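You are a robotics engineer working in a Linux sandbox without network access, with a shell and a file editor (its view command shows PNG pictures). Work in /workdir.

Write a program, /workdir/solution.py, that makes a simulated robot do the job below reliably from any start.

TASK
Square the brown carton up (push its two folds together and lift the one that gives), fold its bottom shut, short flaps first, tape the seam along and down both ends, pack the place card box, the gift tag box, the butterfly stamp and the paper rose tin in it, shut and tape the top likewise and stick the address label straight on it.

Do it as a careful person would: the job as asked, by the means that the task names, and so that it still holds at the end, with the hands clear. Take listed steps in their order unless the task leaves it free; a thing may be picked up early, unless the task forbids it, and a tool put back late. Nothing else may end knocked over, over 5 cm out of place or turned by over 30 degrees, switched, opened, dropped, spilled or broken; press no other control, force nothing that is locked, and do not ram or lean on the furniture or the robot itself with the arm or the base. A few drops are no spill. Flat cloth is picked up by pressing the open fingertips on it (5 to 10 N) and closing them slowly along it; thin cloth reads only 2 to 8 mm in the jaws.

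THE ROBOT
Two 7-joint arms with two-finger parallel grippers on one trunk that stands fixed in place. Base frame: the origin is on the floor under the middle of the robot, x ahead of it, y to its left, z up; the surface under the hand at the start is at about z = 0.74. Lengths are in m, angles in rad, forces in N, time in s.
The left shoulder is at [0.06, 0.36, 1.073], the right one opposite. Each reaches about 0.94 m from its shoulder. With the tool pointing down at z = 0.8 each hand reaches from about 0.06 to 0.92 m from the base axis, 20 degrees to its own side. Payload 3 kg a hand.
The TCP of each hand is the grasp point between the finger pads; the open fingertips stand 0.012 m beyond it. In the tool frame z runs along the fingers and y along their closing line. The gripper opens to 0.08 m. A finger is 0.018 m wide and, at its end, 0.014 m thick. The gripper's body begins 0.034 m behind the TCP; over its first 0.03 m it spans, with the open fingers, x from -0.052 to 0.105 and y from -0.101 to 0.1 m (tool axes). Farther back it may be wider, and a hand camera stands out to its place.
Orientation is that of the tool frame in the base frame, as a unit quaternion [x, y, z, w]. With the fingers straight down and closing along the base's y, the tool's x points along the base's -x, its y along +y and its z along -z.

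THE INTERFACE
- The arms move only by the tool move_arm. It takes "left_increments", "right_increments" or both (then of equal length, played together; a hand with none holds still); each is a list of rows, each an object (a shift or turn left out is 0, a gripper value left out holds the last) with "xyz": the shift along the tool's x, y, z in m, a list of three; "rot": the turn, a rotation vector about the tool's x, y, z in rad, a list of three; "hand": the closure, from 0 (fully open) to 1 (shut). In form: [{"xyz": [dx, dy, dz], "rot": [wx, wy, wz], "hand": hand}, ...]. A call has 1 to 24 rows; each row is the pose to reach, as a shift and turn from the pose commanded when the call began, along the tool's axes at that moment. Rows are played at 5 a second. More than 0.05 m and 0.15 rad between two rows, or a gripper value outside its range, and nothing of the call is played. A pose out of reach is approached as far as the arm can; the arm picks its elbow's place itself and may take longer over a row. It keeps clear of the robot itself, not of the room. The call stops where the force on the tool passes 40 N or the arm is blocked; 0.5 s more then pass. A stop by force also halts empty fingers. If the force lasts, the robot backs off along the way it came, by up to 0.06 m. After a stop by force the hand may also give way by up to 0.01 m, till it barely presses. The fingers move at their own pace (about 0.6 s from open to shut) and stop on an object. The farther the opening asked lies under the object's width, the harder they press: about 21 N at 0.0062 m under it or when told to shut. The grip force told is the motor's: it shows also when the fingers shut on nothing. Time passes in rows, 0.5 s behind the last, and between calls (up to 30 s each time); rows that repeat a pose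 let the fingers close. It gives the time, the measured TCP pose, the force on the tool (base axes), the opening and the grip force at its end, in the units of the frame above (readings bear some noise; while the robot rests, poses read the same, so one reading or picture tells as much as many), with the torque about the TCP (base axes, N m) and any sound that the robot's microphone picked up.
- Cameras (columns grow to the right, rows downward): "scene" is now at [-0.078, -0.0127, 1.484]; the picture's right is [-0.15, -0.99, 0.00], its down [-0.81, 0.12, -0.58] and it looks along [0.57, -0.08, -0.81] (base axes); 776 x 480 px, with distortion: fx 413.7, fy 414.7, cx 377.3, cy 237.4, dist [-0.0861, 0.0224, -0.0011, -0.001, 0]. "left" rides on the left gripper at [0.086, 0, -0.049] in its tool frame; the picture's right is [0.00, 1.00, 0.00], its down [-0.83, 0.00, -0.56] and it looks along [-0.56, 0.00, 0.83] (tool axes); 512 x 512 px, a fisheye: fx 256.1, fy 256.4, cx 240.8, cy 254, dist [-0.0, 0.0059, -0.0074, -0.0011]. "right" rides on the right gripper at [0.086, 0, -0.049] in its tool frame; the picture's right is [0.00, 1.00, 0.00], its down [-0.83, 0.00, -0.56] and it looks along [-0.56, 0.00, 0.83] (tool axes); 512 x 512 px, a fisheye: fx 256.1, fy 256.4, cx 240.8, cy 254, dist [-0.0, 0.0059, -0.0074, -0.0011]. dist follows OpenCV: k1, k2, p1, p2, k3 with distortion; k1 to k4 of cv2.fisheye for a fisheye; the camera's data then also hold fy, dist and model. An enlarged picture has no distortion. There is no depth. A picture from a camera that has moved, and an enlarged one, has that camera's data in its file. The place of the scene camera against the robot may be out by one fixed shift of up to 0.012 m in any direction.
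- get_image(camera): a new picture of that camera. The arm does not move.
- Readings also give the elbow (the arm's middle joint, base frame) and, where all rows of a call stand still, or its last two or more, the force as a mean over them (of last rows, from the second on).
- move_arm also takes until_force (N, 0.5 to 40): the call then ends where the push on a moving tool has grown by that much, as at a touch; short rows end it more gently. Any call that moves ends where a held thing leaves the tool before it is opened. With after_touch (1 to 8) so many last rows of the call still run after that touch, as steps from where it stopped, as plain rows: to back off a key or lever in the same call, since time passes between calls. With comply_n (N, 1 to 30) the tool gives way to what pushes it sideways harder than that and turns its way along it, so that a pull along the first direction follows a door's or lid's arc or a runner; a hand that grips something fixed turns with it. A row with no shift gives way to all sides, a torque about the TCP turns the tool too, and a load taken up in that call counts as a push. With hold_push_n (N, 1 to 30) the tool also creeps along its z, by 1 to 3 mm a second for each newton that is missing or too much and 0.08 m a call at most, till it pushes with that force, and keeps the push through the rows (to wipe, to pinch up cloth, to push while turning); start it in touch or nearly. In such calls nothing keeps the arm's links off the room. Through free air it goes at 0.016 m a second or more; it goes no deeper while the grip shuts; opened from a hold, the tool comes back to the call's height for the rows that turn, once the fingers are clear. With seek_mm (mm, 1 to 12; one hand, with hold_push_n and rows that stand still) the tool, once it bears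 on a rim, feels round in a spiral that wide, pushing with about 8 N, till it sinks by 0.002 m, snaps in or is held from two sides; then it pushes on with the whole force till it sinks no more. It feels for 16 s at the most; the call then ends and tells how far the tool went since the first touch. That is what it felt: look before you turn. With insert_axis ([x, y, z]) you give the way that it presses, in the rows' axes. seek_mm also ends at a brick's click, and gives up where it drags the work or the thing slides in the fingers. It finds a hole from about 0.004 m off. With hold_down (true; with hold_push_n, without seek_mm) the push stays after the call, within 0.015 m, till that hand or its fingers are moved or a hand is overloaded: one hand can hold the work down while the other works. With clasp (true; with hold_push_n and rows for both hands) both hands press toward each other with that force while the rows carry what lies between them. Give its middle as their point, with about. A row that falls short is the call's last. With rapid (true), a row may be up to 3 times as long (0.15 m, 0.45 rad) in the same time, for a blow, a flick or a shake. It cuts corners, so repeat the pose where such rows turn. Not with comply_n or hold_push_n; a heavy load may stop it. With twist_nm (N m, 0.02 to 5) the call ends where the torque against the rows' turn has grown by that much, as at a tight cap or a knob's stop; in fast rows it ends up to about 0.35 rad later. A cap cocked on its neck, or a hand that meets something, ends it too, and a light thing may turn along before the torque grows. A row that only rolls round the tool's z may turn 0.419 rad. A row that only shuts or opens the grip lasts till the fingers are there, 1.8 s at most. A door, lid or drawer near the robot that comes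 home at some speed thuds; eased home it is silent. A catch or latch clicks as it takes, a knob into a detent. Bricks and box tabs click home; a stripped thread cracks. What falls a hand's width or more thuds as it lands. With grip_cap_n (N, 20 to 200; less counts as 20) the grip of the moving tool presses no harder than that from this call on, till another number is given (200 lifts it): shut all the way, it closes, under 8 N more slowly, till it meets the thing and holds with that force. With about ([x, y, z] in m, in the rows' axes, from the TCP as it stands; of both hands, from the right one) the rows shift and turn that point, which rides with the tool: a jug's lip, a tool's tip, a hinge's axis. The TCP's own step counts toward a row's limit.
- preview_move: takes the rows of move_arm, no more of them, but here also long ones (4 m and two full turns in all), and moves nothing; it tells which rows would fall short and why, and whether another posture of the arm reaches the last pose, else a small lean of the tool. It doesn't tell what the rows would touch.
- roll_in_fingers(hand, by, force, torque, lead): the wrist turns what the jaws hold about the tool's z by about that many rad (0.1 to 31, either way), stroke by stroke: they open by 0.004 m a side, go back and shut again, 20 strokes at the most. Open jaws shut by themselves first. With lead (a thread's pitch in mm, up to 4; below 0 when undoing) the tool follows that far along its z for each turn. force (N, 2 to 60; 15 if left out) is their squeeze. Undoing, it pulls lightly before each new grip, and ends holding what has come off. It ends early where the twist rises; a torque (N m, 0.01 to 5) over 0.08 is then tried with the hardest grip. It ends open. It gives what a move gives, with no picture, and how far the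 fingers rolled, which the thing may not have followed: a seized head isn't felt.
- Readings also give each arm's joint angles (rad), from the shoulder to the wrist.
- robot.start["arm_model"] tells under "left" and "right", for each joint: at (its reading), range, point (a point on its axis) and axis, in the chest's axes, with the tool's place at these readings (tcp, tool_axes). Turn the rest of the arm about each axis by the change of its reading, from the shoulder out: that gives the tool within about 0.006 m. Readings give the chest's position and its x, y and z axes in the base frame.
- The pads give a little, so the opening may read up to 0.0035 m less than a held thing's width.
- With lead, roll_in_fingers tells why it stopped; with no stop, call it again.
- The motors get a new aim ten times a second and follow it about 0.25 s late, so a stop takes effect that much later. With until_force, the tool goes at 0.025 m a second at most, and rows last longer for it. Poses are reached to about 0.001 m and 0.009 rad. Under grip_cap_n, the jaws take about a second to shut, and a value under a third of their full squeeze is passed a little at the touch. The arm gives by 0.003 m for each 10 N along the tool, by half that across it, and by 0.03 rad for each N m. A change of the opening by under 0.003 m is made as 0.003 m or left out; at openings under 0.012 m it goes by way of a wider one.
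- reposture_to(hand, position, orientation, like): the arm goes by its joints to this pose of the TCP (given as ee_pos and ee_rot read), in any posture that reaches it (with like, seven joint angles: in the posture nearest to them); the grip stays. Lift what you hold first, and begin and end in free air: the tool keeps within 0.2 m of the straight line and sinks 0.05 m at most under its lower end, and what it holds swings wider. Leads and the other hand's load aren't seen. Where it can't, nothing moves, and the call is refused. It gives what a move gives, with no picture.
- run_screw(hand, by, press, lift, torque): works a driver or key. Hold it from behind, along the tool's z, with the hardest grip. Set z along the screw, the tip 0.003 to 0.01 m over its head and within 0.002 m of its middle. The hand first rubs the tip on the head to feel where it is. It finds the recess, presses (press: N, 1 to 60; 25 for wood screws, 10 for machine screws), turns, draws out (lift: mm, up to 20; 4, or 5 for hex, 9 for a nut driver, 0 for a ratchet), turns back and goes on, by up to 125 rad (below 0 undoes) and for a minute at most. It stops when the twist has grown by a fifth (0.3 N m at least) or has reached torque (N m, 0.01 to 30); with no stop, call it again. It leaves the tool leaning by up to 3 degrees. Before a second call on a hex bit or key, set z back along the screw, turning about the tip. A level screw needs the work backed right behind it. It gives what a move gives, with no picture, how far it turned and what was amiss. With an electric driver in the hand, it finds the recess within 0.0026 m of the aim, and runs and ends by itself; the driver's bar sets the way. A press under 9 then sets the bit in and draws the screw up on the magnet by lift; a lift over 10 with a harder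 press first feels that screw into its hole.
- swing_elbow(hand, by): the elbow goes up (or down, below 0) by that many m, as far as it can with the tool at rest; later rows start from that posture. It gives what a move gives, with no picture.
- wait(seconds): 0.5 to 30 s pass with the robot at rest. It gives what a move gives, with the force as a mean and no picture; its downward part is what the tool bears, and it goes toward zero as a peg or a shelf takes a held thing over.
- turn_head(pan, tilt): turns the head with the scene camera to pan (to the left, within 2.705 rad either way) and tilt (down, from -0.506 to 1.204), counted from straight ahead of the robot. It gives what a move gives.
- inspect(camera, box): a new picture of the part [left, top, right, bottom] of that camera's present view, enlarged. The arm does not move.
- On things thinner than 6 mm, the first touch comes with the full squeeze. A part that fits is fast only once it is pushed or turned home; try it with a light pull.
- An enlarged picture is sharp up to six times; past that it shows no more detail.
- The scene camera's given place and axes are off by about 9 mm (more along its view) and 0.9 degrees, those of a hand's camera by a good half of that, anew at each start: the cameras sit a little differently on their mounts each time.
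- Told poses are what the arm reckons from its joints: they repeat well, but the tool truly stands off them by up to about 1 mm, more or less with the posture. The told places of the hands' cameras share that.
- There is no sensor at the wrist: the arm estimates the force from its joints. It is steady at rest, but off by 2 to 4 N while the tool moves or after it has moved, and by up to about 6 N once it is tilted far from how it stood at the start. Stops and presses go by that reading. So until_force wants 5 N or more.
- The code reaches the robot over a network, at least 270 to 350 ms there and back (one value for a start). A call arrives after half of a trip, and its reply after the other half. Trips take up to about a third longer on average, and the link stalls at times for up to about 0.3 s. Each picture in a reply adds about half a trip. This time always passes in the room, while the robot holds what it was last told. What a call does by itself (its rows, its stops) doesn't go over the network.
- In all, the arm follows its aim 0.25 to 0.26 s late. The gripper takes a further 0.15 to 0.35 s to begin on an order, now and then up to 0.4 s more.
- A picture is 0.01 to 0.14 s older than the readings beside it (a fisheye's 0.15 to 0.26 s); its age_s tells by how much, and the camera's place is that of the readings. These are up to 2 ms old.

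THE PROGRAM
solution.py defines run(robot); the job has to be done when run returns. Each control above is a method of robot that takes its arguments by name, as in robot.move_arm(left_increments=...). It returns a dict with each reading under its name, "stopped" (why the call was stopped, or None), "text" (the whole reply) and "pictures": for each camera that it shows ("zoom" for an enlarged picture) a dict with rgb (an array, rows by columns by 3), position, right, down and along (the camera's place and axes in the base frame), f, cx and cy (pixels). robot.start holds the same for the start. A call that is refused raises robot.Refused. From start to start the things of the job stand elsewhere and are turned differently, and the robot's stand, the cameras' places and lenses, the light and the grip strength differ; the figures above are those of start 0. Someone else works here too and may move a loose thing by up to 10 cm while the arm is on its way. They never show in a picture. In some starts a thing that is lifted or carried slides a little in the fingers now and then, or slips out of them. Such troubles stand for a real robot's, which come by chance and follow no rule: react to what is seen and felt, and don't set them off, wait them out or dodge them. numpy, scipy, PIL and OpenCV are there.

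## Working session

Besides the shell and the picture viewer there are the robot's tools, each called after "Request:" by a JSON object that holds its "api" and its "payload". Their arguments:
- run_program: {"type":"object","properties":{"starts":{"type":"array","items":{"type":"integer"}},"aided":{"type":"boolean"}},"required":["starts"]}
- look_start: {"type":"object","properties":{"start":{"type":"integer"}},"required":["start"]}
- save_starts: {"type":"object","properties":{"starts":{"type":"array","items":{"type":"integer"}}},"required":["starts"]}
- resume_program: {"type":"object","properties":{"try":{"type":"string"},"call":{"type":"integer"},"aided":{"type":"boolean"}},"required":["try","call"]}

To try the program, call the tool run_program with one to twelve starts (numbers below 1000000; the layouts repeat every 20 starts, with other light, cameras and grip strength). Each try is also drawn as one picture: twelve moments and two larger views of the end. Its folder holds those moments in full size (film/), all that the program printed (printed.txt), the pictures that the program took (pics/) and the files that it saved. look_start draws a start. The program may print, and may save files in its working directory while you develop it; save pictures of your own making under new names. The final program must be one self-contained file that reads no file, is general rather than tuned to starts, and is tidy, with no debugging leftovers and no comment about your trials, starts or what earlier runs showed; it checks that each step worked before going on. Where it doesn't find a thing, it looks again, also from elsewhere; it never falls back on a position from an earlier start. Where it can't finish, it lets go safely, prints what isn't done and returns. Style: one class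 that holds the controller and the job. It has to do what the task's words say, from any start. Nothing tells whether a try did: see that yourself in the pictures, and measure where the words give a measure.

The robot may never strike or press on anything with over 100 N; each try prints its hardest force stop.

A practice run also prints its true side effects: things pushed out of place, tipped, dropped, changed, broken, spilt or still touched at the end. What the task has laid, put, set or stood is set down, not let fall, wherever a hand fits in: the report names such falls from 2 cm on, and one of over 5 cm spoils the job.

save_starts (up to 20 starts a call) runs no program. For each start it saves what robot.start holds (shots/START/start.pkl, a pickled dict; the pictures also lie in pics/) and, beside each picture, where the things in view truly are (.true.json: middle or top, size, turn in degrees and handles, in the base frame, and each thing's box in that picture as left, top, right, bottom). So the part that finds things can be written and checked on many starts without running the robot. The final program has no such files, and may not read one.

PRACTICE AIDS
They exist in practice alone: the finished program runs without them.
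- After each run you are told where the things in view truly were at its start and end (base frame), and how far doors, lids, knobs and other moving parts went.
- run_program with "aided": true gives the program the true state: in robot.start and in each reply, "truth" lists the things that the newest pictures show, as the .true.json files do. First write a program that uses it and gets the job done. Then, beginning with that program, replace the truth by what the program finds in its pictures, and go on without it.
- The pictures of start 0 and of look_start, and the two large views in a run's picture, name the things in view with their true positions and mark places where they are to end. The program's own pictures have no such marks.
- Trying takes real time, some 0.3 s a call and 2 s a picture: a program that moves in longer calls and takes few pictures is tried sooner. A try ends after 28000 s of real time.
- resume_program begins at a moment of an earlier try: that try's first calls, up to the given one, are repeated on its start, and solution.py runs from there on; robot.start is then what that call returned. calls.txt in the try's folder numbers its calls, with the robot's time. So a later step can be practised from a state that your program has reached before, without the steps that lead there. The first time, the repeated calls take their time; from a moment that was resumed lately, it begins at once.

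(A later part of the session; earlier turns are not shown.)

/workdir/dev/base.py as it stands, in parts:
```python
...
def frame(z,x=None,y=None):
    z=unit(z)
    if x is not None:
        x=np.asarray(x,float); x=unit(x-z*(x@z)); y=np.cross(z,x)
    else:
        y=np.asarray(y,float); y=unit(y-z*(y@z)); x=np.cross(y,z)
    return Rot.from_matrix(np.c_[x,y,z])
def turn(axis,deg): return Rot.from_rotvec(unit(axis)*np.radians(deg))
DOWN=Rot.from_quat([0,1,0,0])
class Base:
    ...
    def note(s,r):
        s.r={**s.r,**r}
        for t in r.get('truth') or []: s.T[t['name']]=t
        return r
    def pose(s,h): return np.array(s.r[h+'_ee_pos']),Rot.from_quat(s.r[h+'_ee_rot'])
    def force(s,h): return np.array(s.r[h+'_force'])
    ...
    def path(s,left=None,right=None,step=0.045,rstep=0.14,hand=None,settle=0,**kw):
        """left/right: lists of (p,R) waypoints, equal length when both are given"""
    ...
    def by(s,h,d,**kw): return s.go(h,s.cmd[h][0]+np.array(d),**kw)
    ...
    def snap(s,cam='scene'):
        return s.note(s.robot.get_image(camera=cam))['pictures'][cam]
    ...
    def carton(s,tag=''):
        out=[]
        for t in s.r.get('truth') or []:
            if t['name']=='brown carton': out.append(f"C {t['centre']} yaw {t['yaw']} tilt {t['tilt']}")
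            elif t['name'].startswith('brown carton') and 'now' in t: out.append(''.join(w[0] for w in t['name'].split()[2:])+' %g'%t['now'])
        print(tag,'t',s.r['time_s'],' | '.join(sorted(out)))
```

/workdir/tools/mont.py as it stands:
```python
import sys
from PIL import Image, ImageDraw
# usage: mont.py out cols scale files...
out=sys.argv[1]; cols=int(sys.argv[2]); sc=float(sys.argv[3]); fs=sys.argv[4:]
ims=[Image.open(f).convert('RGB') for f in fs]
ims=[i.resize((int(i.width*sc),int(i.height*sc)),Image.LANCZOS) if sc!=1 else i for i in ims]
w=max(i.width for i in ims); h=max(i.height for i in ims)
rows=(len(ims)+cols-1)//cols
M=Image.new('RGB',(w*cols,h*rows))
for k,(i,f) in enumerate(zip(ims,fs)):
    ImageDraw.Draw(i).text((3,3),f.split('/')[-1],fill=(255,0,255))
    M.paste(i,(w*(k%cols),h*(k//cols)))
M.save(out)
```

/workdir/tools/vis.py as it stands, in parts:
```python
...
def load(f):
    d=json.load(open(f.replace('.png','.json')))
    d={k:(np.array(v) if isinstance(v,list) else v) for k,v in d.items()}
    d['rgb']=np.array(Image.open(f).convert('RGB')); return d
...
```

View /tmp/a.png

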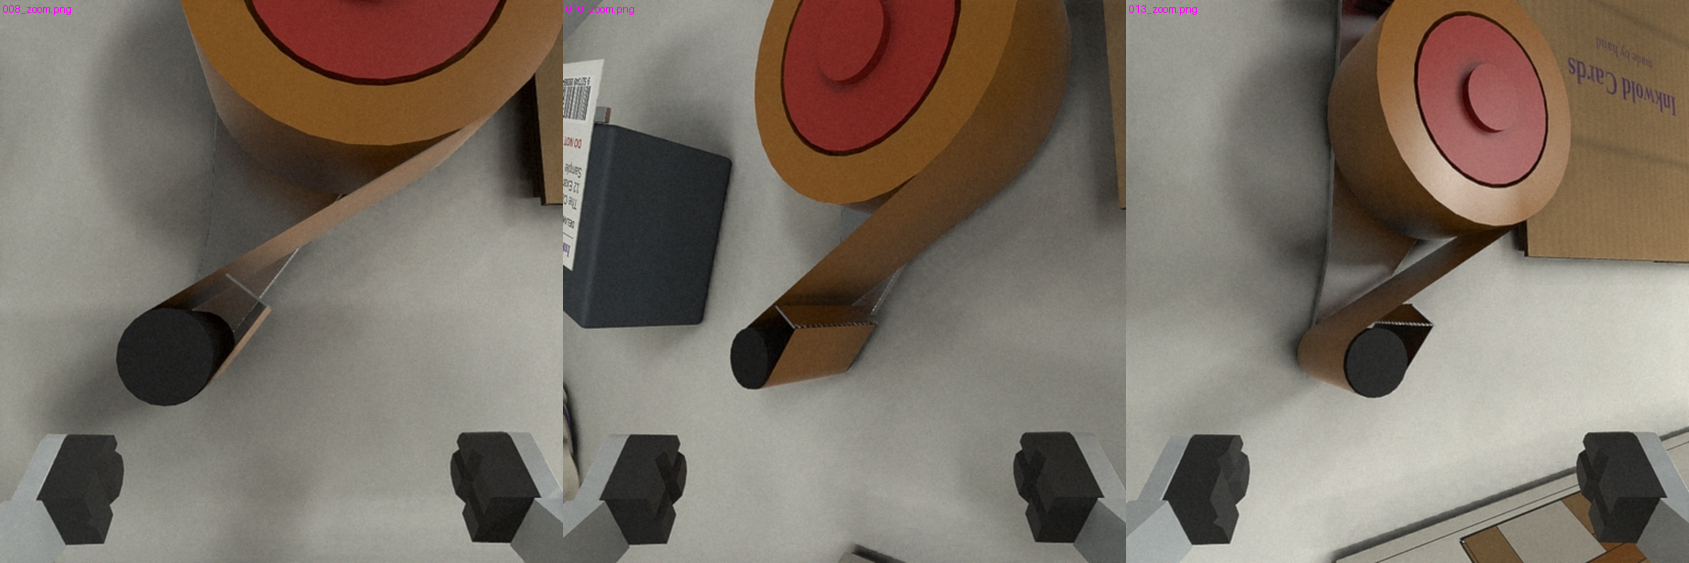

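View /tmp/b.png

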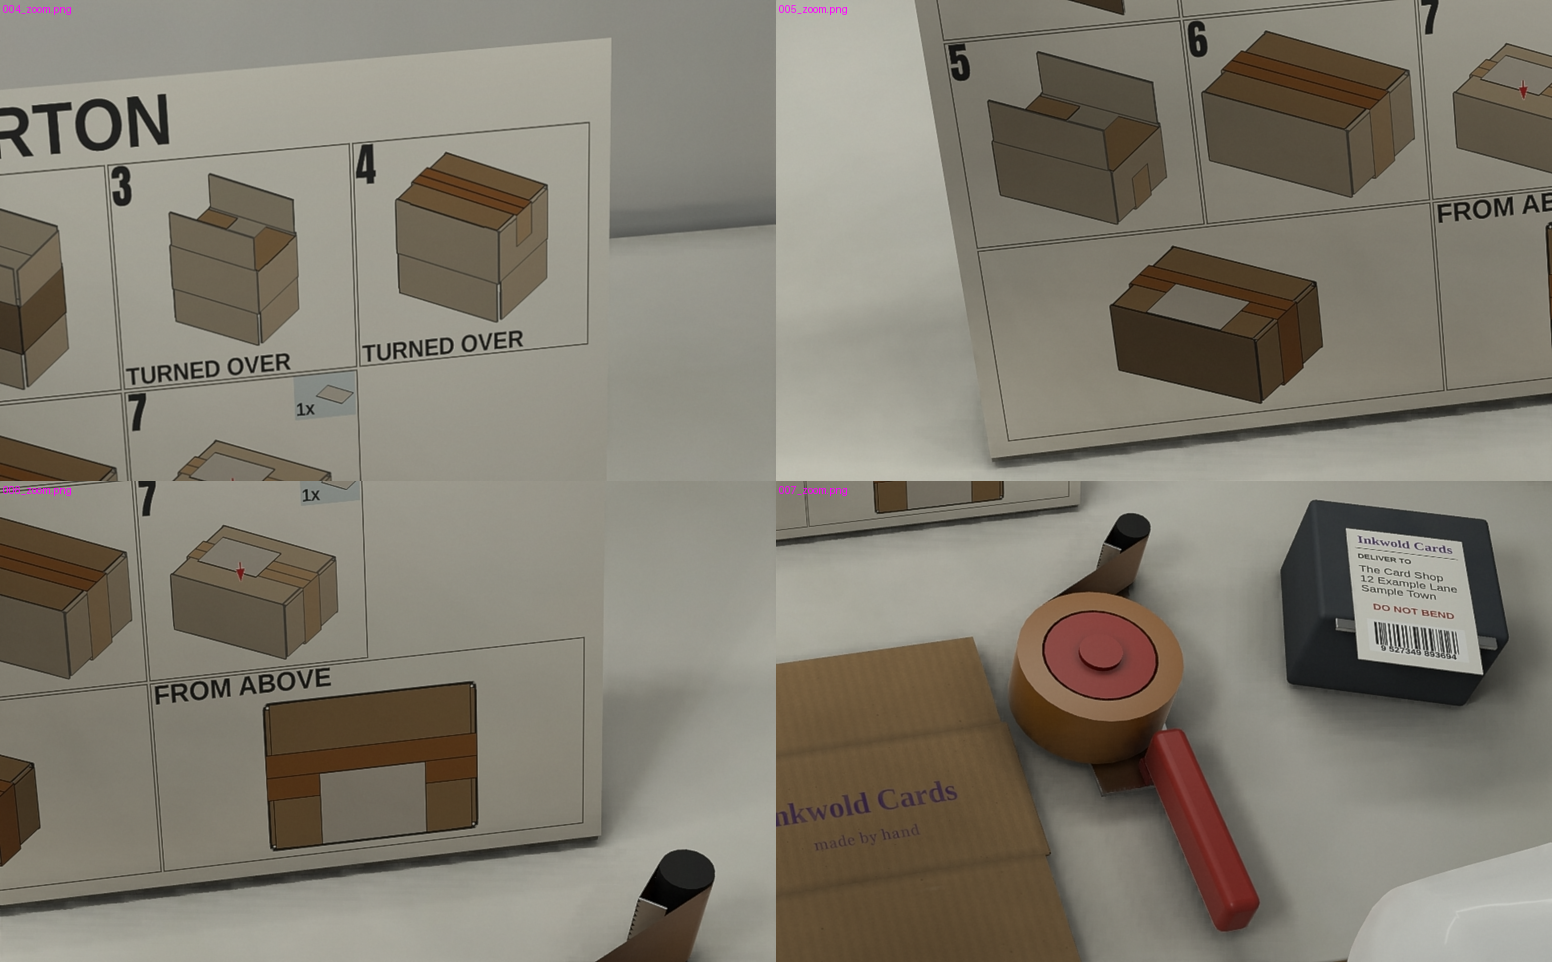

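```bash
cd /workdir && cat runs/014_start3/printed.txt | cut -c1-220; cat runs/013_start3/printed.txt | cut -c1-260 | head -50; cat runs/010_start7/printed.txt | cut -c1-330
```

```text
above F [0.3, -0.5, -4.9] e [-0.1  0.6  1.8] tops 
press F [-1.0, 0.0, 2.9] e [-0.8 -0.   4.1] tops 
roll F [-1.8, -0.1, 2.1] e [-0.4 -0.2  4. ] tops 
up F [-0.6, 0.3, -5.8] e [-0.8  0.6  2. ] tops 
above F [1.4, 0.4, -5.8] e [-0.6  0.6  1.9] tops 
press F [-0.2, -1.8, 4.2] e [ 0.3 -0.8  5.5] tops 
roll F [0.8, -1.0, 9.0] e [-0.1 -0.2  6.3] tops 
up F [0.2, -1.5, -5.4] e [-1.3 -0.5  2. ] tops 
above F [1.7, -0.3, -3.7] e [0.2 0.5 2.1] tops 
press F [2.6, 0.5, 1.2] e [ 0.  -0.2  3.6] tops 
roll F [0.8, -0.1, 2.9] e [-0.5  0.4  3.8] tops 
up F [0.5, 0.8, -2.0] e [-1.1  0.3  2.2] tops 
above F [-0.6, -0.6, -4.3] e [-1.2  0.3  2.2] tops 
press F [-1.6, 1.1, 10.5] e [-1.4  1.1  7.8] tops 
roll F [1.3, -1.5, 3.8] e [-0.5 -0.7  5.6] tops 
up F [0.0, 1.1, -5.0] e [-1.  -0.5  1.9] tops 
above F [1.6, -0.1, -5.4] e [ 0.  -0.4  1.1] tops 
press F [0.0, 0.7, 9.6] e [-0.2  0.6  5.6] tops 
roll F [2.1, -1.7, 5.6] e [ 0.1 -0.4  4.5] tops 
up F [0.6, 0.4, -5.9] e [-0.6  0.1  1.6] tops 
 r t 22.5 p [ 0.6111 -0.0319  1.0563] e [-1.7 -0.8  1.9] F [0.8, 1.0, -2.4] gap 0.0218 q [ 1.74  0.45 -1.2   2.    2.86  0.1  -2.69]
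 l t 26.5 p [0.4988 0.1937 1.0131] e [-1.2 -0.1  0.1] F [0.3, -1.1, 0.5] gap 0.08 q [-0.47 -0.35  0.69  2.67  1.71  0.83  1.  ]
 r t 26.5 p [ 0.6114 -0.0317  1.0563] e [-1.4 -0.6  1.9] F [2.0, -1.8, -4.0] gap 0.0218 q [ 1.74  0.45 -1.2   2.    2.85  0.1  -2.69]
up [0.639, -0.049, 1.014] -58.0 90 [[0.618, -0.014, 1.1]]
 l t 31.4 p [0.5544 0.0985 0.8434] e [-0.6 -0.1  0.4] F [0.4, -1.2, 0.4] gap 0.08 q [-0.28  0.5   0.69  2.26  2.19  0.41  0.22]
 r t 31.4 p [ 0.6128 -0.0313  0.9629] e [ 0.  -0.2  2.5] F [0.2, 0.9, -5.2] gap 0.0218 q [ 1.78  0.84 -1.22  2.08  2.8   0.34 -2.3 ]
above F [-0.5, 0.7, -5.9] e [-0.6  0.6  2.4] 0.0218  tops so far: 1, the hardest at 40 N [0.64, -0.048, 0.921] -58.0 90 [[0.619, -0.013, 1.006]]
0 F [1.2, -1.0, -4.5] e [0.  0.4 2.6] 0.0218  tops so far: 1, the hardest at 40 N [0.641, -0.048, 0.914] -58.0 90 [[0.619, -0.013, 1.0]]
-0.002 F [1.4, -0.3, 1.1] e [-0.8  0.9  4.2] 0.0218  tops so far: 1, the hardest at 40 N [0.64, -0.047, 0.914] -58.0 91 [[0.618, -0.012, 1.0]]
-0.004 F [0.7, 0.6, 7.7] e [-1.  -0.2  5.9] 0.0218  tops so far: 1, the hardest at 40 N [0.64, -0.048, 0.914] -57.0 91 [[0.618, -0.013, 1.0]]
-0.006 F [0.3, 0.6, 13.0] e [-1.2 -0.1  7.8] 0.0218  tops so far: 1, the hardest at 40 N [0.64, -0.048, 0.914] -57.0 91 [[0.618, -0.013, 1.0]]
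-0.008 F [-0.3, 0.2, 18.6] e [-1.   0.5 10. ] 0.0218  tops so far: 1, the hardest at 40 N [0.64, -0.048, 0.914] -57.0 91 [[0.618, -0.013, 1.0]]
0.005 F [1.6, -0.9, 16.1] e [-0.6 -0.8  8.5] 0.0218  tops so far: 1, the hardest at 40 N [0.638, -0.045, 0.914] -57.0 91 [[0.616, -0.009, 0.999]]
0.01 F [2.1, -1.8, 13.4] e [-0.1 -0.9  8. ] 0.0218  tops so far: 1, the hardest at 40 N [0.636, -0.042, 0.914] -57.0 91 [[0.613, -0.004, 0.999]]
0.02 F [0.9, -0.7, 13.3] e [-0.1 -1.7  8.2] 0.0218  tops so far: 1, the hardest at 40 N [0.631, -0.033, 0.914] -58.0 91 [[0.608, 0.004, 0.999]]
0.04 F [0.6, -3.7, 13.6] e [-0.5 -1.4  8.1] 0.0218  tops so far: 1, the hardest at 40 N [0.621, -0.016, 0.914] -58.0 91 [[0.598, 0.021, 0.999]]
0.06 F [0.4, -3.0, 15.9] e [-0.5 -1.5  8. ] 0.0218  tops so far: 1, the hardest at 40 N [0.611, 0.001, 0.914] -58.0 91 [[0.588, 0.039, 0.999]]
 t 57.9 C [0.606, 0.066, 0.742] yaw -86.0 tilt 0 | bbf 0 | bw 178 | fbf 0.1 | ftf 0.1 | lbf 0 | ltf 0 | lw 2 | rbf -0
0.01 F [1.4, 1.5, -4.0] e [-0.5  0.4  1.9] 0.0218  tops so far: 1, the hardest at 40 N [0.61, 0.004, 0.917] -59.0 90 [[0.589, 0.039, 1.003]]
0.03 F [0.3, 0.5, -4.7] e [-0.6  0.2  2.1] 0.0218  tops so far: 1, the hardest at 40 N [0.61, 0.004, 0.937] -59.0 90 [[0.589, 0.039, 1.023]]
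 t 63.7 C [0.606, 0.066, 0.742] yaw -86.0 tilt 0 | bbf 0 | bw 178 | fbf 0.1 | ftf 0.1 | lbf 0 | ltf 0 | lw 2 | rbf -0
   STOP stopped in row 4 (right hand): the force on the tool passed its limit at 40 N (the readings are from after the stop); the commanded pose is now the measured one
time_s: 7.6
left_ee_pos: [0.3776, 0.3835, 1.0494]
left_ee_rot: [0.0, 1.0, 0.0, 0.0]
left_force: [0.6, -0.4, -2.4]
left_mean force: [0.61, -0.38, -2.38]
left_ft_torque: [-0.03, -0.11, -0.02]
left_finger_gap: 0.0801
left_gripper_force: 0.0
left_joint angles: [-0.136, -0.724, 0.061, 2.784, 0.047, 1.082, -0.113]
left_elbow: [-0.0861, 0.335, 1.3641]
right_ee_pos: [0.4914, -0.3062, 0.7811]
right_ee_rot: [0.001, 1.0, -0.001, 0.0]
right_force: [1.7, -0.2, 1.5]
right_mean force: [0.9, -0.1, 1.89]
right_ft_torque: [-0.03, 0.43, -0.19]
right_finger_gap: 0.022
right_gripper_force: 26.7
right_joint angles: [0.141, 0.335, -0.014, 2.585, 0.01, 0.222, 0.12]
right_elbow: [0.24, -0.3361, 1.3439]
right joints allow a turn about the tool's z of: [2.793, -4.538]
chest position: [-0.0, -0.0002, 1.0732]
chest axes: [[1.0, 0.0, 0.0], [0.0, 1.0, 0.0], [0.0, 0.0, 1.0]]
head pan, tilt: [0.054, 0.86]
stops so far: 1, the hardest at 40 N
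27.4 0.022
gripped {'name': 'red parcel tape gun', 'centre': [0.53, -0.289, 0.769], 'size': [0.307, 0.125, 0.058], 'yaw': 0.0, 'tilt': 0, 'foot_top_z': [0.74, 0.798], 'handles': [[0.436, -0.306, 0.769]]}
[1.7, 0.4, 1.5]
lifted {'name': 'red parcel tape gun', 'centre': [0.53, -0.29, 0.868], 'size': [0.307, 0.125, 0.058], 'yaw': 0.0, 'tilt': 1, 'foot_top_z': [0.838, 0.898], 'handles': [[0.436, -0.307, 0.869]]}
[-0.6, 0.8, -4.1] [-0.25, 0.4, -0.09] 0.022
w {'name': 'red parcel tape gun', 'centre': [0.53, -0.29, 0.868], 'size': [0.307, 0.125, 0.058], 'yaw': 0.0, 'tilt': 0, 'foot_top_z': [0.838, 0.898], 'handles': [[0.436, -0.307, 0.869]]}
   OFF right 0.0556 0.742 [-0.803, -1.068, 1.426, 2.759, 2.862, 0.838, 0.325]
 r t 25.7 p [ 0.5062 -0.1575  1.0288] e [0. 0. 0.] F [0.7, -1.2, -7.4] gap 0.022 q [-0.8  -1.07  1.43  2.76  2.86  0.84  0.32]
up {'name': 'red parcel tape gun', 'centre': [0.533, -0.189, 1.016], 'size': [0.307, 0.125, 0.058], 'yaw': -73.0, 'tilt': 77, 'foot_top_z': [0.869, 1.163], 'handles': [[0.503, -0.109, 1.06]]}
   OFF right 0.0947 0.744 [-0.803, -1.066, 1.426, 2.761, 2.861, 0.84, 0.323]
   OFF right 0.0232 0.146 [-0.817, -1.169, 1.468, 2.763, 2.857, 0.859, 0.442]
touch r t 28.7 p [ 0.5067 -0.1578  1.0277] e [0. 0. 0.] F [0.0, -0.8, -7.2] gap 0.022 q [-0.82 -1.17  1.47  2.76  2.86  0.86  0.44]
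touch {'name': 'red parcel tape gun', 'centre': [0.533, -0.189, 1.015], 'size': [0.307, 0.125, 0.058], 'yaw': -73.0, 'tilt': 76, 'foot_top_z': [0.867, 1.162], 'handles': [[0.504, -0.11, 1.059]]}
[ 0.5328 -0.2807  0.8941]
   OFF right 0.0686 0.731 [-0.819, -1.213, 1.482, 2.763, 2.852, 0.855, 0.49]
0 r t 30.2 p [ 0.5069 -0.1578  1.0281] e [0. 0. 0.] F [0.3, -0.9, -6.9] gap 0.022 q [-0.82 -1.21  1.48  2.76  2.85  0.86  0.49]
[0.58, 0.39, -0.3]
   OFF right 0.0714 0.727 [-0.815, -1.19, 1.475, 2.759, 2.861, 0.85, 0.468]
0.005 r t 31.2 p [ 0.5068 -0.1567  1.029 ] e [0. 0. 0.] F [-0.3, -0.9, -6.9] gap 0.022 q [-0.82 -1.19  1.48  2.76  2.86  0.85  0.47]
[0.5, 0.21, -0.24]
   OFF right 0.0754 0.717 [-0.817, -1.23, 1.487, 2.759, 2.861, 0.848, 0.518]
0.01 r t 32.4 p [ 0.5071 -0.1567  1.0294] e [0. 0. 0.] F [0.0, -0.8, -7.0] gap 0.022 q [-0.82 -1.23  1.49  2.76  2.86  0.85  0.52]
[0.35, 0.19, -0.26]
   OFF right 0.0837 0.717 [-0.819, -1.243, 1.491, 2.759, 2.859, 0.852, 0.531]
0.02 r t 33.4 p [ 0.5073 -0.1565  1.0299] e [0. 0. 0.] F [-0.3, -1.0, -6.8] gap 0.022 q [-0.82 -1.24  1.49  2.76  2.86  0.85  0.53]
[0.38, 0.22, -0.25]
   OFF right 0.0996 0.712 [-0.819, -1.328, 1.517, 2.759, 2.855, 0.86, 0.625]
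0.04 r t 34.4 p [ 0.5074 -0.1546  1.0314] e [0. 0. 0.] F [-0.5, -1.0, -7.1] gap 0.022 q [-0.82 -1.33  1.52  2.76  2.86  0.86  0.62]
[0.44, 0.08, -0.27]
   OFF right 0.1184 0.702 [-0.82, -1.417, 1.545, 2.763, 2.855, 0.874, 0.726]
0.06 r t 35.5 p [ 0.5076 -0.1547  1.0317] e [0. 0. 0.] F [0.5, -0.6, -7.3] gap 0.022 q [-0.82 -1.42  1.54  2.76  2.86  0.87  0.73]
[0.38, 0.02, -0.09]
   OFF right 0.1167 0.593 [-0.817, -1.478, 1.564, 2.761, 2.854, 0.878, 0.799]
0.08 r t 36.5 p [ 0.5077 -0.1536  1.0321] e [0. 0. 0.] F [0.1, -0.4, -6.8] gap 0.022 q [-0.82 -1.48  1.56  2.76  2.85  0.88  0.8 ]
[0.36, 0.0, -0.19]
   OFF right 0.1126 0.492 [-0.808, -1.62, 1.607, 2.752, 2.859, 0.873, 0.96]
0.1 r t 37.8 p [ 0.509  -0.1498  1.0345] e [0. 0. 0.] F [-0.5, -0.6, -7.6] gap 0.022 q [-0.81 -1.62  1.61  2.75  2.86  0.87  0.96]
[0.33, -0.04, -0.26]
end {'name': 'red parcel tape gun', 'centre': [0.533, -0.183, 1.02], 'size': [0.307, 0.125, 0.058], 'yaw': -77.0, 'tilt': 77, 'foot_top_z': [0.869, 1.171], 'handles': [[0.51, -0.103, 1.067]]}
['brown carton', 'place card box', 'brown carton inside', 'gift tag box', 'butterfly stamp', 'paper rose tin', 'address label', 'red parcel tape gun', 'brown carton back wall', 'brown carton right wall', 'brown carton right bottom flap', 'brown carton right top flap', 'brown carton back bottom flap', 'brown carton back top flap'
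```

```bash
cd /workdir && python3 -c "
import json,pickle
for i in range(20):
    s=pickle.load(open(f'shots/{i}/start.pkl','rb'))
    T={}
    for c in ('scene','left','right'):
        d=json.load(open(f'shots/{i}/pics/000_{c}.true.json'))
        for t in (d if isinstance(d,list) else d.get('things',d)): T[t['name']]=t
    g=lambda n:(T[n]['centre'][:2],T[n]['yaw']) if n in T else None
    print(i,'C',g('brown carton'),'gun',T.get('red parcel tape gun',{}).get('handles'),T.get('red parcel tape gun',{}).get('yaw'),'lab',g('address label'),'leaf',g('carton leaflet'),'board',g('order board'))
"
```

```text
0 C ([0.365, 0.015], -88.0) gun [[0.311, -0.338, 0.769]] 3.0 lab ([0.439, -0.511], -108.0) leaf ([0.714, -0.14], -89.0) board ([0.527, 0.306], -8.0)
1 C ([0.48, 0.11], -83.0) gun [[0.382, -0.238, 0.769]] 0.0 lab ([0.504, -0.389], -130.0) leaf ([0.797, 0.002], -103.0) board ([0.5, 0.456], 32.0)
2 C ([0.574, 0.091], -74.0) gun [[0.478, -0.306, 0.769]] -2.0 lab ([0.543, -0.468], -89.0) leaf None board ([0.582, 0.386], -24.0)
3 C ([0.606, 0.066], -86.0) gun [[0.564, -0.354, 0.769]] 0.0 lab ([0.58, -0.53], -54.0) leaf None board None
4 C ([0.508, 0.092], -71.0) gun [[0.49, -0.31, 0.769]] 5.0 lab ([0.627, -0.475], -59.0) leaf None board None
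5 C ([0.494, 0.221], -97.0) gun [[0.415, -0.207, 0.769]] 10.0 lab ([0.433, -0.347], -128.0) leaf None board ([0.488, 0.499], -170.0)
6 C ([0.59, 0.061], -88.0) gun [[0.529, -0.35, 0.769]] -1.0 lab ([0.587, -0.505], -124.0) leaf None board None
7 C ([0.51, 0.07], -90.0) gun [[0.436, -0.307, 0.769]] 0.0 lab ([0.544, -0.435], -90.0) leaf ([0.83, -0.02], -90.0) board ([0.575, 0.426], 101.0)
8 C None gun None None lab ([0.521, -0.468], -83.0) leaf None board ([0.593, 0.42], -17.0)
9 C ([0.539, 0.087], -99.0) gun None None lab ([0.521, -0.459], -68.0) leaf ([0.795, 0.106], -99.0) board ([0.536, 0.383], 173.0)
10 C ([0.439, 0.207], -79.0) gun None None lab ([0.406, -0.306], -82.0) leaf ([0.705, 0.156], -89.0) board ([0.563, 0.547], -140.0)
11 C ([0.634, 0.079], -90.0) gun [[0.531, -0.321, 0.769]] -7.0 lab ([0.632, -0.492], -112.0) leaf None board ([0.658, 0.368], 123.0)
12 C None gun [[0.388, -0.165, 0.769]] 10.0 lab ([0.476, -0.317], -105.0) leaf ([0.776, 0.078], -95.0) board None
13 C ([0.416, 0.106], -80.0) gun [[0.348, -0.218, 0.769]] -6.0 lab ([0.459, -0.399], -115.0) leaf ([0.748, 0.004], -98.0) board ([0.433, 0.448], 122.0)
14 C ([0.415, 0.064], -66.0) gun None None lab ([0.499, -0.448], -82.0) leaf None board ([0.484, 0.366], 81.0)
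15 C ([0.49, 0.012], -77.0) gun [[0.466, -0.357, 0.769]] -3.0 lab ([0.538, -0.516], -81.0) leaf ([0.76, -0.045], -87.0) board ([0.605, 0.348], 94.0)
16 C ([0.51, 0.17], -90.0) gun [[0.436, -0.207, 0.769]] 0.0 lab ([0.544, -0.335], -90.0) leaf None board None
17 C None gun [[0.433, -0.328, 0.769]] 2.0 lab ([0.572, -0.517], -75.0) leaf None board ([0.57, 0.333], -81.0)
18 C ([0.452, 0.01], -79.0) gun [[0.395, -0.35, 0.769]] 6.0 lab ([0.501, -0.527], -70.0) leaf ([0.767, 0.033], -94.0) board ([0.456, 0.318], 148.0)
19 C ([0.356, 0.149], -85.0) gun None None lab ([0.468, -0.418], -94.0) leaf None board ([0.495, 0.444], 100.0)
```

```bash
cd /workdir && cat > dev/e7.py <<'EOF'
def run(robot):
    s=Base(robot)
    E=np.array([0.0088,0,0.0123]); F=np.array([0,0,0.0123])
    cx=0.51; yl=0.18; yr=-0.19
    def L(y,z,t=8):
        Rl=turn(X,-t)*frame(-Z,x=-Y); return (np.array([cx,y,z])-Rl.apply(E),Rl)
    def R(y,z,t=8,e=E):
        Rr=turn(X,t)*frame(-Z,x=Y); return (np.array([cx,y,z])-Rr.apply(e),Rr)
    s.path(left=[([cx,0.3,1.0],L(0,0)[1]),L(yl+0.01,0.8)],right=[([cx,-0.3,1.05],DOWN),R(yr-0.008,0.9)],hand={'left':0.4,'right':0.4})
    zl,zr=0.743,0.7485
    s.path(left=[L(yl+0.008,zl)],right=[R(yr-0.008,zr)],step=0.02)
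    s.snap()
    def rep(tag): print(tag,'L',s.force('left'),'R',s.force('right'),'eR',np.round((s.pose('right')[0]-s.cmd['right'][0])*1e3,1),end=''); s.carton()
    def arc(a,d=0,t=8,out=0,e=E):
        A=np.radians(a); return R(-0.04-(0.15+out)*np.cos(A)+d,0.743+(0.15+out)*np.sin(A),t,e)
    s.path(left=[L(yl-0.01,zl)],right=[R(yr+0.01,zr)],step=0.005); rep('push')
    s.path(left=[L(yl-d,zl) for d in (0.01,0.007,0.004,0.002)],right=[arc(a,d) for a,d in ((6,0.01),(12,0.007),(20,0.004),(30,0.002))],step=0.005); rep(30)
    s.path(left=[L(yl,0.7445,25)],right=[arc(40,0.001,45,0,E*0.7+F*0.3)],step=0.01); rep(40)
    s.path(left=[L(yl,0.7455,35)],right=[arc(50,0,40,-0.001,E*0.3+F*0.7)],step=0.01); rep(50)
    s.path(right=[arc(60,0,30,-0.002,F)],step=0.01); rep(60)
    s.path(right=[arc(66,0,24,-0.003,F)],step=0.01); rep(66)
    s.snap()
    s.path(left=[L(yl+0.03,0.79,35),L(yl+0.2,0.95,20)]); rep('left off')
    for a in (75,90,105,120,135):
        s.path(right=[arc(a-7,0,max(0,97-a),-0.003,F),arc(a,0,max(0,90-a),-0.003,F)],step=0.01); rep(a)
    s.snap()
    for a in (120,105,90,75,60):
        s.path(right=[arc(a+7,0,0,0.004,F),arc(a,0,0,0.008,F)],step=0.01); rep(a)
    s.by('right',[0,-0.05,0.1])
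    s.note(robot.wait(seconds=5)); rep('wait')
    s.snap()
EOF
cat dev/base.py dev/e7.py > solution.py
```

```text
(no output)
```

Request:
{"api": "run_program", "payload": {"starts": [7], "aided": true}}

```text
start 7: the program ran to its end; ended at 52 s after 25 calls; force stops 0; side effects: none; picture: runs/015_start7/film.png
truly, at the start (base frame, m): brown carton middle [0.51, 0.07, 0.742], turned -90.0 degrees; place card box middle [0.523, 0.368, 0.762], turned 101.0 degrees; brown carton inside top [0.465, 0.07, 0.818], turned -90.0 degrees; gift tag box middle [0.502, 0.46, 0.76], turned 101.0 degrees; butterfly stamp middle [0.653, 0.393, 0.759], turned 106.0 degrees; paper rose tin middle [0.635, 0.486, 0.762], turned 101.0 degrees; address label middle [0.544, -0.435, 0.815], turned -90.0 degrees; carton leaflet middle [0.83, -0.02, 0.873], turned -90.0 degrees; brown carton back top flap middle [0.599, -0.08, 0.751], turned to 0.0 degrees (shut 90.0, open 0.0); brown carton back wall middle [0.51, -0.08, 0.751], turned to 178.0 degrees (shut 90.0, open 0.0); red parcel tape gun middle [0.53, -0.29, 0.769], turned 0.0 degrees; order board middle [0.575, 0.426, 0.743], turned 101.0 degrees; brown carton front top flap middle [0.599, 0.07, 0.742], turned to 0.0 degrees (shut 90.0, open 0.0); brown carton back bottom flap middle [0.421, -0.08, 0.751], turned to 0.0 degrees (shut 90.0, open 0.0); brown carton left top flap middle [0.595, 0.105, 0.748], turned to 0.0 degrees (shut 90.0, open 0.0); brown carton left bottom flap middle [0.425, 0.105, 0.748], turned to 0.0 degrees (shut 90.0, open 0.0)
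truly, at the end (base frame, m): brown carton middle [0.51, 0.152, 0.742], turned -90.0 degrees; place card box middle [0.523, 0.368, 0.762], turned 101.0 degrees; brown carton inside top [0.465, 0.152, 0.818], turned -90.0 degrees; gift tag box middle [0.502, 0.46, 0.76], turned 101.0 degrees; butterfly stamp middle [0.653, 0.393, 0.759], turned 106.0 degrees; paper rose tin middle [0.635, 0.486, 0.762], turned 101.0 degrees; address label middle [0.544, -0.435, 0.815], turned -90.0 degrees; order board middle [0.575, 0.426, 0.743], turned 101.0 degrees; red parcel tape gun middle [0.529, -0.29, 0.769], turned -1.0 degrees; brown carton back wall middle [0.51, 0.01, 0.792], turned to 161.9 degrees (shut 90.0, open 0.0); brown carton left wall middle [0.509, 0.191, 0.769], turned to 18.1 degrees (shut 90.0, open 0.0); brown carton right bottom flap middle [0.425, -0.03, 0.765], turned to -0.1 degrees (shut 90.0, open 0.0); brown carton right top flap middle [0.595, -0.029, 0.765], turned to 0.0 degrees (shut 90.0, open 0.0); brown carton back bottom flap middle [0.421, 0.009, 0.792], turned to 0.0 degrees (shut 90.0, open 0.0); brown carton back top flap middle [0.599, 0.01, 0.792], turned to 0.0 degrees (shut 90.0, open 0.0); brown carton left top flap middle [0.594, 0.192, 0.769], turned to 0.1 degrees (shut 90.0, open 0.0)
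truly, parts that move: brown carton back top flap turns from 90 (shut) to 0 (open) degrees: 0 at the start, 0 to 0 on the way, 0 at the end; brown carton back wall turns from 90 (shut) to 0 (open) degrees: 178 at the start, 109.4 to 178 on the way, 161.9 at the end; brown carton front top flap turns from 90 (shut) to 0 (open) degrees: 0 at the start, 0 to 0 on the way, -0 at the end; brown carton back bottom flap turns from 90 (shut) to 0 (open) degrees: 0 at the start, 0 to 0 on the way, 0 at the end; brown carton left top flap turns from 90 (shut) to 0 (open) degrees: 0 at the start, 0 to 0.1 on the way, 0.1 at the end; brown carton left bottom flap turns from 90 (shut) to 0 (open) degrees: 0 at the start, 0 to 0.1 on the way, 0.1 at the end; brown carton left wall turns from 90 (shut) to 0 (open) degrees: 2 at the start, 2 to 70.6 on the way, 18.1 at the end; brown carton front bottom flap turns from 90 (shut) to 0 (open) degrees: 0 at the start, 0 to 0.2 on the way, 0 at the end
2.9] eR [ 0.  -0.6  1.7] t 20.2 C [0.51, 0.072, 0.746] yaw -90.0 tilt 2 | bbf 0 | btf 0 | bw 115.2 | fbf 0.2 | ftf 0 | lbf 0 | ltf 0 | lw 64.8
66 L [-2.7  4.  13.4] R [-0.8 -3.7  4.8] eR [ 0.7 -1.6  2.5] t 21.4 C [0.51, 0.072, 0.746] yaw -90.0 tilt 2 | bbf 0 | btf 0 | bw 109.4 | fbf 0.2 | ftf 0 | lbf 0 | ltf 0 | lw 70.6
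left off L [ 0.7 -0.9 -2.9] R [-0.3  0.6  1.3] eR [ 0.5 -0.2  0.6] t 24.4 C [0.51, 0.152, 0.742] yaw -90.0 tilt 0 | bbf 0 | btf 0 | bw 161.9 | lw 18.1 | rbf -0.1 | rtf 0 | rw 18.1
75 L [ 0.7 -0.9 -2.1] R [ 0.3 -0.1  0.3] eR [ 0.3  0.  -0.4] t 26.6 C [0.51, 0.152, 0.742] yaw -90.0 tilt 0 | bbf 0 | btf 0 | bw 161.9 | lw 18.1 | rbf -0.1 | rtf 0 | rw 18.1
90 L [ 1.4  0.3 -2. ] R [-0.3  1.6  1.1] eR [ 0.1  0.4 -0.3] t 28.6 C [0.51, 0.152, 0.742] yaw -90.0 tilt 0 | bbf 0 | btf 0 | bw 161.9 | fbf 0 | ftf -0 | rbf -0.1 | rtf 0 | rw 18.1
105 L [ 1.  -0.6 -1.5] R [0.6 0.7 1.3] eR [ 0.4 -0.1 -0.4] t 30.4 C [0.51, 0.152, 0.742] yaw -90.0 tilt 0 | bbf 0 | btf 0 | bw 161.9 | fbf 0 | lw 18.1 | rbf -0.1 | rtf 0 | rw 18.1
120 L [ 0.8 -1.5 -0.2] R [0.1 0.9 0. ] eR [ 0.4  0.  -0.3] t 32.3 C [0.51, 0.152, 0.742] yaw -90.0 tilt 0 | bbf 0 | btf 0 | bw 161.9 | fbf 0 | ftf -0 | lw 18.1 | rbf -0.1 | rtf 0 | rw 18.1
135 L [ 0.5 -1.9 -0.3] R [0.3 0.9 0.9] eR [ 0.4  0.3 -0.8] t 34.1 C [0.51, 0.152, 0.742] yaw -90.0 tilt 0 | bbf 0 | btf 0 | bw 161.9 | fbf 0 | ftf -0 | lw 18.1 | rbf -0.1 | rtf 0 | rw 18.1
120 L [ 0.2 -1.9 -0.4] R [-0.8  1.3  0.7] eR [ 0.2  0.3 -0.4] t 36.4 C [0.51, 0.152, 0.742] yaw -90.0 tilt 0 | bbf 0 | btf 0 | bw 161.9 | fbf 0 | ftf -0 | lbf 0.1 | ltf 0.1 | lw 18.1 | rbf -0.1
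105 L [ 0.1 -1.8 -1. ] R [-1.3  1.1  0.5] eR [ 0.   0.2 -0.5] t 38.2 C [0.51, 0.152, 0.742] yaw -90.0 tilt 0 | bbf 0 | btf 0 | bw 161.9 | fbf 0 | ftf -0 | lbf 0.1 | lw 18.1 | rbf -0.1
90 L [-0.3 -1.7 -0.7] R [-0.8  1.4  0.9] eR [-0.2  0.5 -0.4] t 40.0 C [0.51, 0.152, 0.742] yaw -90.0 tilt 0 | bbf 0 | btf 0 | bw 161.9 | fbf 0 | ftf -0 | lbf 0.1 | lw 18.1 | rbf -0.1
75 L [-0.3 -1.8 -0.7] R [-1.2  1.5  0.6] eR [ 0.   0.1 -0.1] t 41.8 C [0.51, 0.152, 0.742] yaw -90.0 tilt 0 | bbf 0 | btf 0 | bw 161.9 | lbf 0.1 | ltf 0.1 | lw 18.1 | rbf -0.1
60 L [-0.2 -1.8 -0.6] R [-0.4  0.2  1.1] eR [0.1 0.2 0.3] t 43.6 C [0.51, 0.152, 0.742] yaw -90.0 tilt 0 | bbf 0 | btf 0 | bw 161.9 | lbf 0.1 | ltf 0.1 | lw 18.1 | rbf -0.1
wait L [-0.3 -1.3 -0.9] R [-0.8  1.3  1.7] eR [0.4 0.2 0.3] t 50.9 C [0.51, 0.152, 0.742] yaw -90.0 tilt 0 | bbf 0 | btf 0 | bw 161.9 | lbf 0.1 | ltf 0.1 | lw 18.1 | rbf -0.1
```

```bash
cd /workdir && head -8 runs/015_start7/printed.txt | cut -c1-250; cat runs/015_start7/calls.txt | cut -c1-100 | head -14; python3 tools/mont.py /tmp/a.png 2 1 runs/015_start7/pics/0*[1-9]_scene.png
```

```text
push L [-2.  25.4  1.4] R [  0.  -23.8   2.9] eR [  0.9 -10.    0.5] t 10.8 C [0.51, 0.07, 0.742] yaw -90.0 tilt 0 | bbf 0 | btf 0 | bw 178 | fbf 0 | ftf 0 | lbf 0 | ltf 0 | lw 2
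30 L [-0.7  6.9  0.2] R [-0.1 -6.2  1.3] eR [ 0.2 -2.7  0.4] t 15.2 C [0.51, 0.069, 0.742] yaw -90.0 tilt 0 | bbf 0 | btf 0 | bw 150.1 | fbf 0 | ftf 0 | lbf 0 | ltf 0 | lw 29.9
40 L [-3.1  0.4  9.6] R [-1.  -2.5  1.1] eR [ 0.6 -1.1  1.6] t 17.0 C [0.51, 0.071, 0.745] yaw -90.0 tilt 1 | bbf 0 | btf 0 | bw 138.6 | fbf 0.2 | ftf 0 | lbf 0 | ltf 0 | lw 41.4
50 L [-2.1  3.7 12.4] R [-1.2 -2.5  0.8] eR [ 0.5 -1.1  1.7] t 18.5 C [0.51, 0.072, 0.746] yaw -90.0 tilt 1 | bbf 0 | btf 0 | bw 127.5 | fbf 0.2 | ftf 0 | lbf 0 | ltf 0 | lw 52.5
60 L [-2.8  4.2 13. ] R [-1.1 -3.4  2.9] eR [ 0.  -0.6  1.7] t 20.2 C [0.51, 0.072, 0.746] yaw -90.0 tilt 2 | bbf 0 | btf 0 | bw 115.2 | fbf 0.2 | ftf 0 | lbf 0 | ltf 0 | lw 64.8
66 L [-2.7  4.  13.4] R [-0.8 -3.7  4.8] eR [ 0.7 -1.6  2.5] t 21.4 C [0.51, 0.072, 0.746] yaw -90.0 tilt 2 | bbf 0 | btf 0 | bw 109.4 | fbf 0.2 | ftf 0 | lbf 0 | ltf 0 | lw 70.6
left off L [ 0.7 -0.9 -2.9] R [-0.3  0.6  1.3] eR [ 0.5 -0.2  0.6] t 24.4 C [0.51, 0.152, 0.742] yaw -90.0 tilt 0 | bbf 0 | btf 0 | bw 161.9 | lw 18.1 | rbf -0.1 | rtf 0 | rw 18.1
75 L [ 0.7 -0.9 -2.1] R [ 0.3 -0.1  0.3] eR [ 0.3  0.  -0.4] t 26.6 C [0.51, 0.152, 0.742] yaw -90.0 tilt 0 | bbf 0 | btf 0 | bw 161.9 | lw 18.1 | rbf -0.1 | rtf 0 | rw 18.1
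1 6.2 s move_arm
2 8.7 s move_arm
3 9.0 s get_image
4 10.8 s move_arm
5 15.2 s move_arm
6 17.0 s move_arm
7 18.5 s move_arm
8 20.2 s move_arm
9 21.4 s move_arm
10 21.7 s get_image
11 24.4 s move_arm
12 26.6 s move_arm
13 28.6 s move_arm
14 30.4 s move_arm
```

View /workdir/runs/015_start7/film.png

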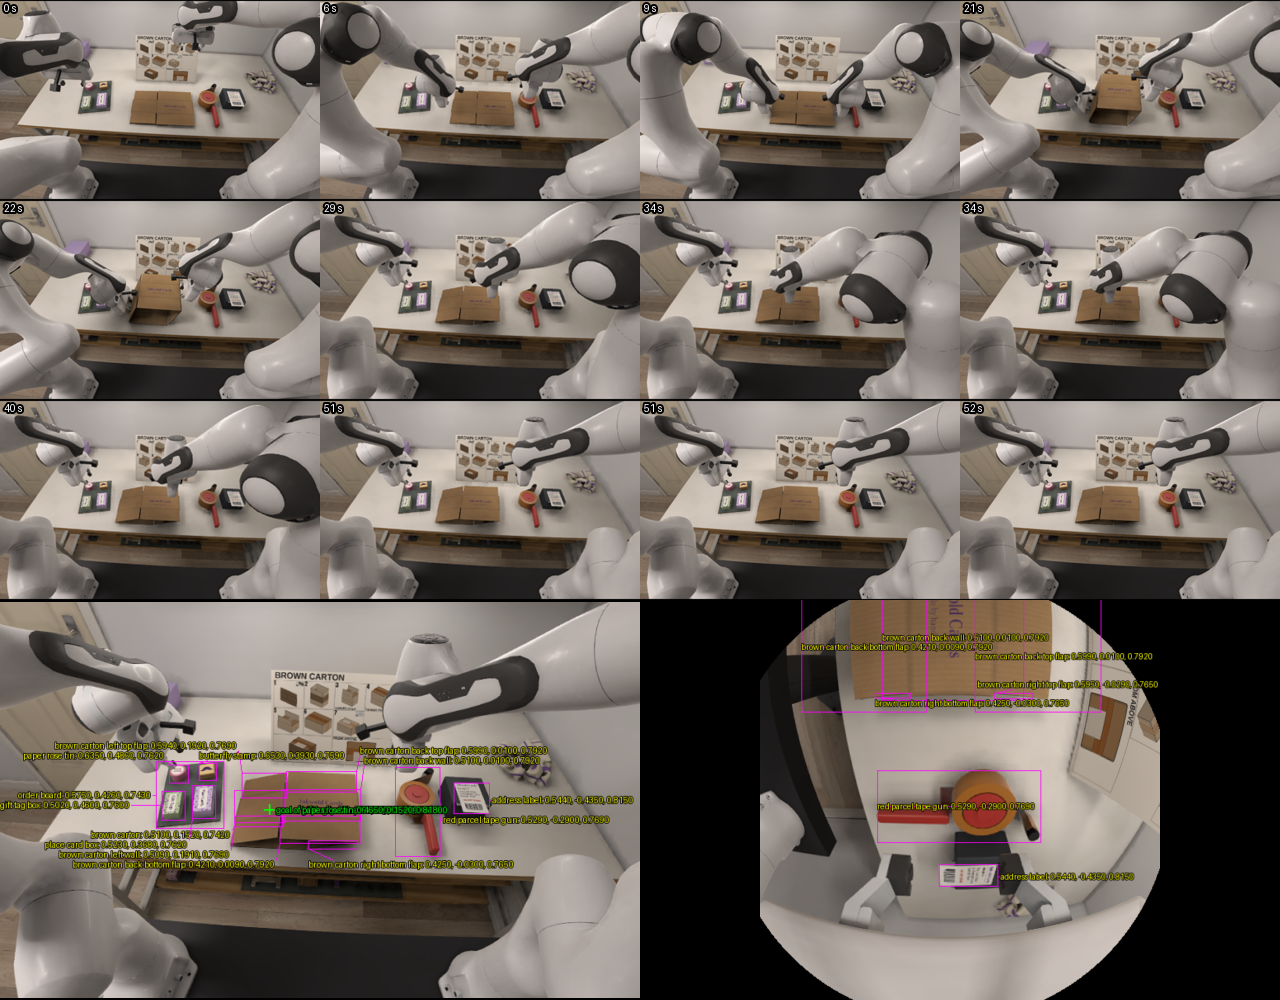

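```bash
cd /workdir
cat > dev/e8.py <<'EOF'
def square(s):
    c=s.T['brown carton']; a=np.radians(c['yaw']); u=-np.array([np.cos(a),np.sin(a),0]); v=np.cross(u,Z)
    O=np.array(c['centre']); O[2]=0.743
    E=np.array([0.0088,0,0.0123]); F=np.array([0,0,0.0123])
    def L(y,z,t=8,e=E):
        Rl=turn(v,-t)*frame(-Z,x=-u); return (O+u*y+Z*z-Rl.apply(e),Rl)
    def R(y,z,t=8,e=E):
        Rr=turn(v,t)*frame(-Z,x=u); return (O+u*y+Z*z-Rr.apply(e),Rr)
    def rep(tag): print(tag,'L',s.force('left'),'R',s.force('right'),'eR',np.round((s.pose('right')[0]-s.cmd['right'][0])*1e3,1),end=''); s.carton()
    s.path(left=[(O+u*0.23+Z*0.26,L(0,0)[1]),L(0.12,0.06)],right=[(O-u*0.37+Z*0.3,DOWN),R(-0.268,0.16)],hand={'left':0.4,'right':0.4})
    s.path(left=[L(0.118,0)],right=[R(-0.268,0.0055)],step=0.02)
    s.snap()
    def arc(a,d=0,t=8,out=0,e=E,sh=0):
        A=np.radians(a); return R(-0.11-(0.15+out)*np.cos(A)+d+sh,(0.15+out)*np.sin(A),t,e)
    def wall(a,r,t,sh=0,d=0):
        A=np.radians(a); e=F if abs(t-a)<1 else (E if a>t else E*[-1,1,1])
        r2=r+e[0]
        return L(0.11+sh-r2*np.cos(A)+(0.003-d)*np.sin(A),r2*np.sin(A)+(0.003-d)*np.cos(A),t,e)
    s.path(left=[L(0.10,0)],right=[R(-0.25,0.0055)],step=0.005); rep('push')
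    s.path(left=[L(0.11-d,0) for d in (0.01,0.007,0.004,0.002)],right=[arc(a,d) for a,d in ((6,0.01),(12,0.007),(20,0.004),(30,0.002))],step=0.005); rep(30)
    s.path(left=[L(0.11,0.004,15),wall(33,0.004,33),wall(38,0.015,38)],right=[arc(31,0.001,20),arc(33,0.001,35),arc(38,0.001,48,0.001,E*0.7+F*0.3)],step=0.01); rep(38)
    s.path(left=[wall(50,0.03,50,-0.02)],right=[arc(50,0,40,0.001,E*0.3+F*0.7,-0.02)],step=0.01); rep(50)
    s.path(left=[wall(62,0.042,62,-0.04)],right=[arc(62,0,28,0.001,F,-0.04)],step=0.01); rep(62)
    sh=-0.05
    s.path(left=[wall(75,0.042,64,sh)],right=[arc(75,0,15,0.0005,F,sh)],step=0.01); rep(75)
    s.path(left=[wall(90,0.042,66,sh)],right=[arc(90,0,0,0,F,sh)],step=0.01); rep(90)
    s.snap()
    p,Rl=s.cmd['left']
    s.path(left=[(p+u*0.03+Z*0.03,Rl),(p+u*0.15+Z*0.2,Rl)]); rep('left off')
    for a in (105,120,135,145):
        s.path(right=[arc(a-7,0,0,0.001,F,sh),arc(a,0,0,0.001,F,sh)],step=0.01); rep(a)
    s.snap()
    for a in (130,115,100,85):
        s.path(right=[arc(a+7,0,0,0.003,F,sh),arc(a,0,0,0.003+(130-a)*1e-4,F,sh)],step=0.01); rep(a)
    s.by('right',[0,0,0.02],step=0.005)
    s.by('right',[0,-0.05,0.1])
    s.note(robot_.wait(seconds=5)); rep('wait')
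    s.snap()
def run(robot):
    global robot_; robot_=robot
    s=Base(robot); square(s)
EOF
cat dev/base.py dev/e8.py > solution.py
```

```text
(no output)
```

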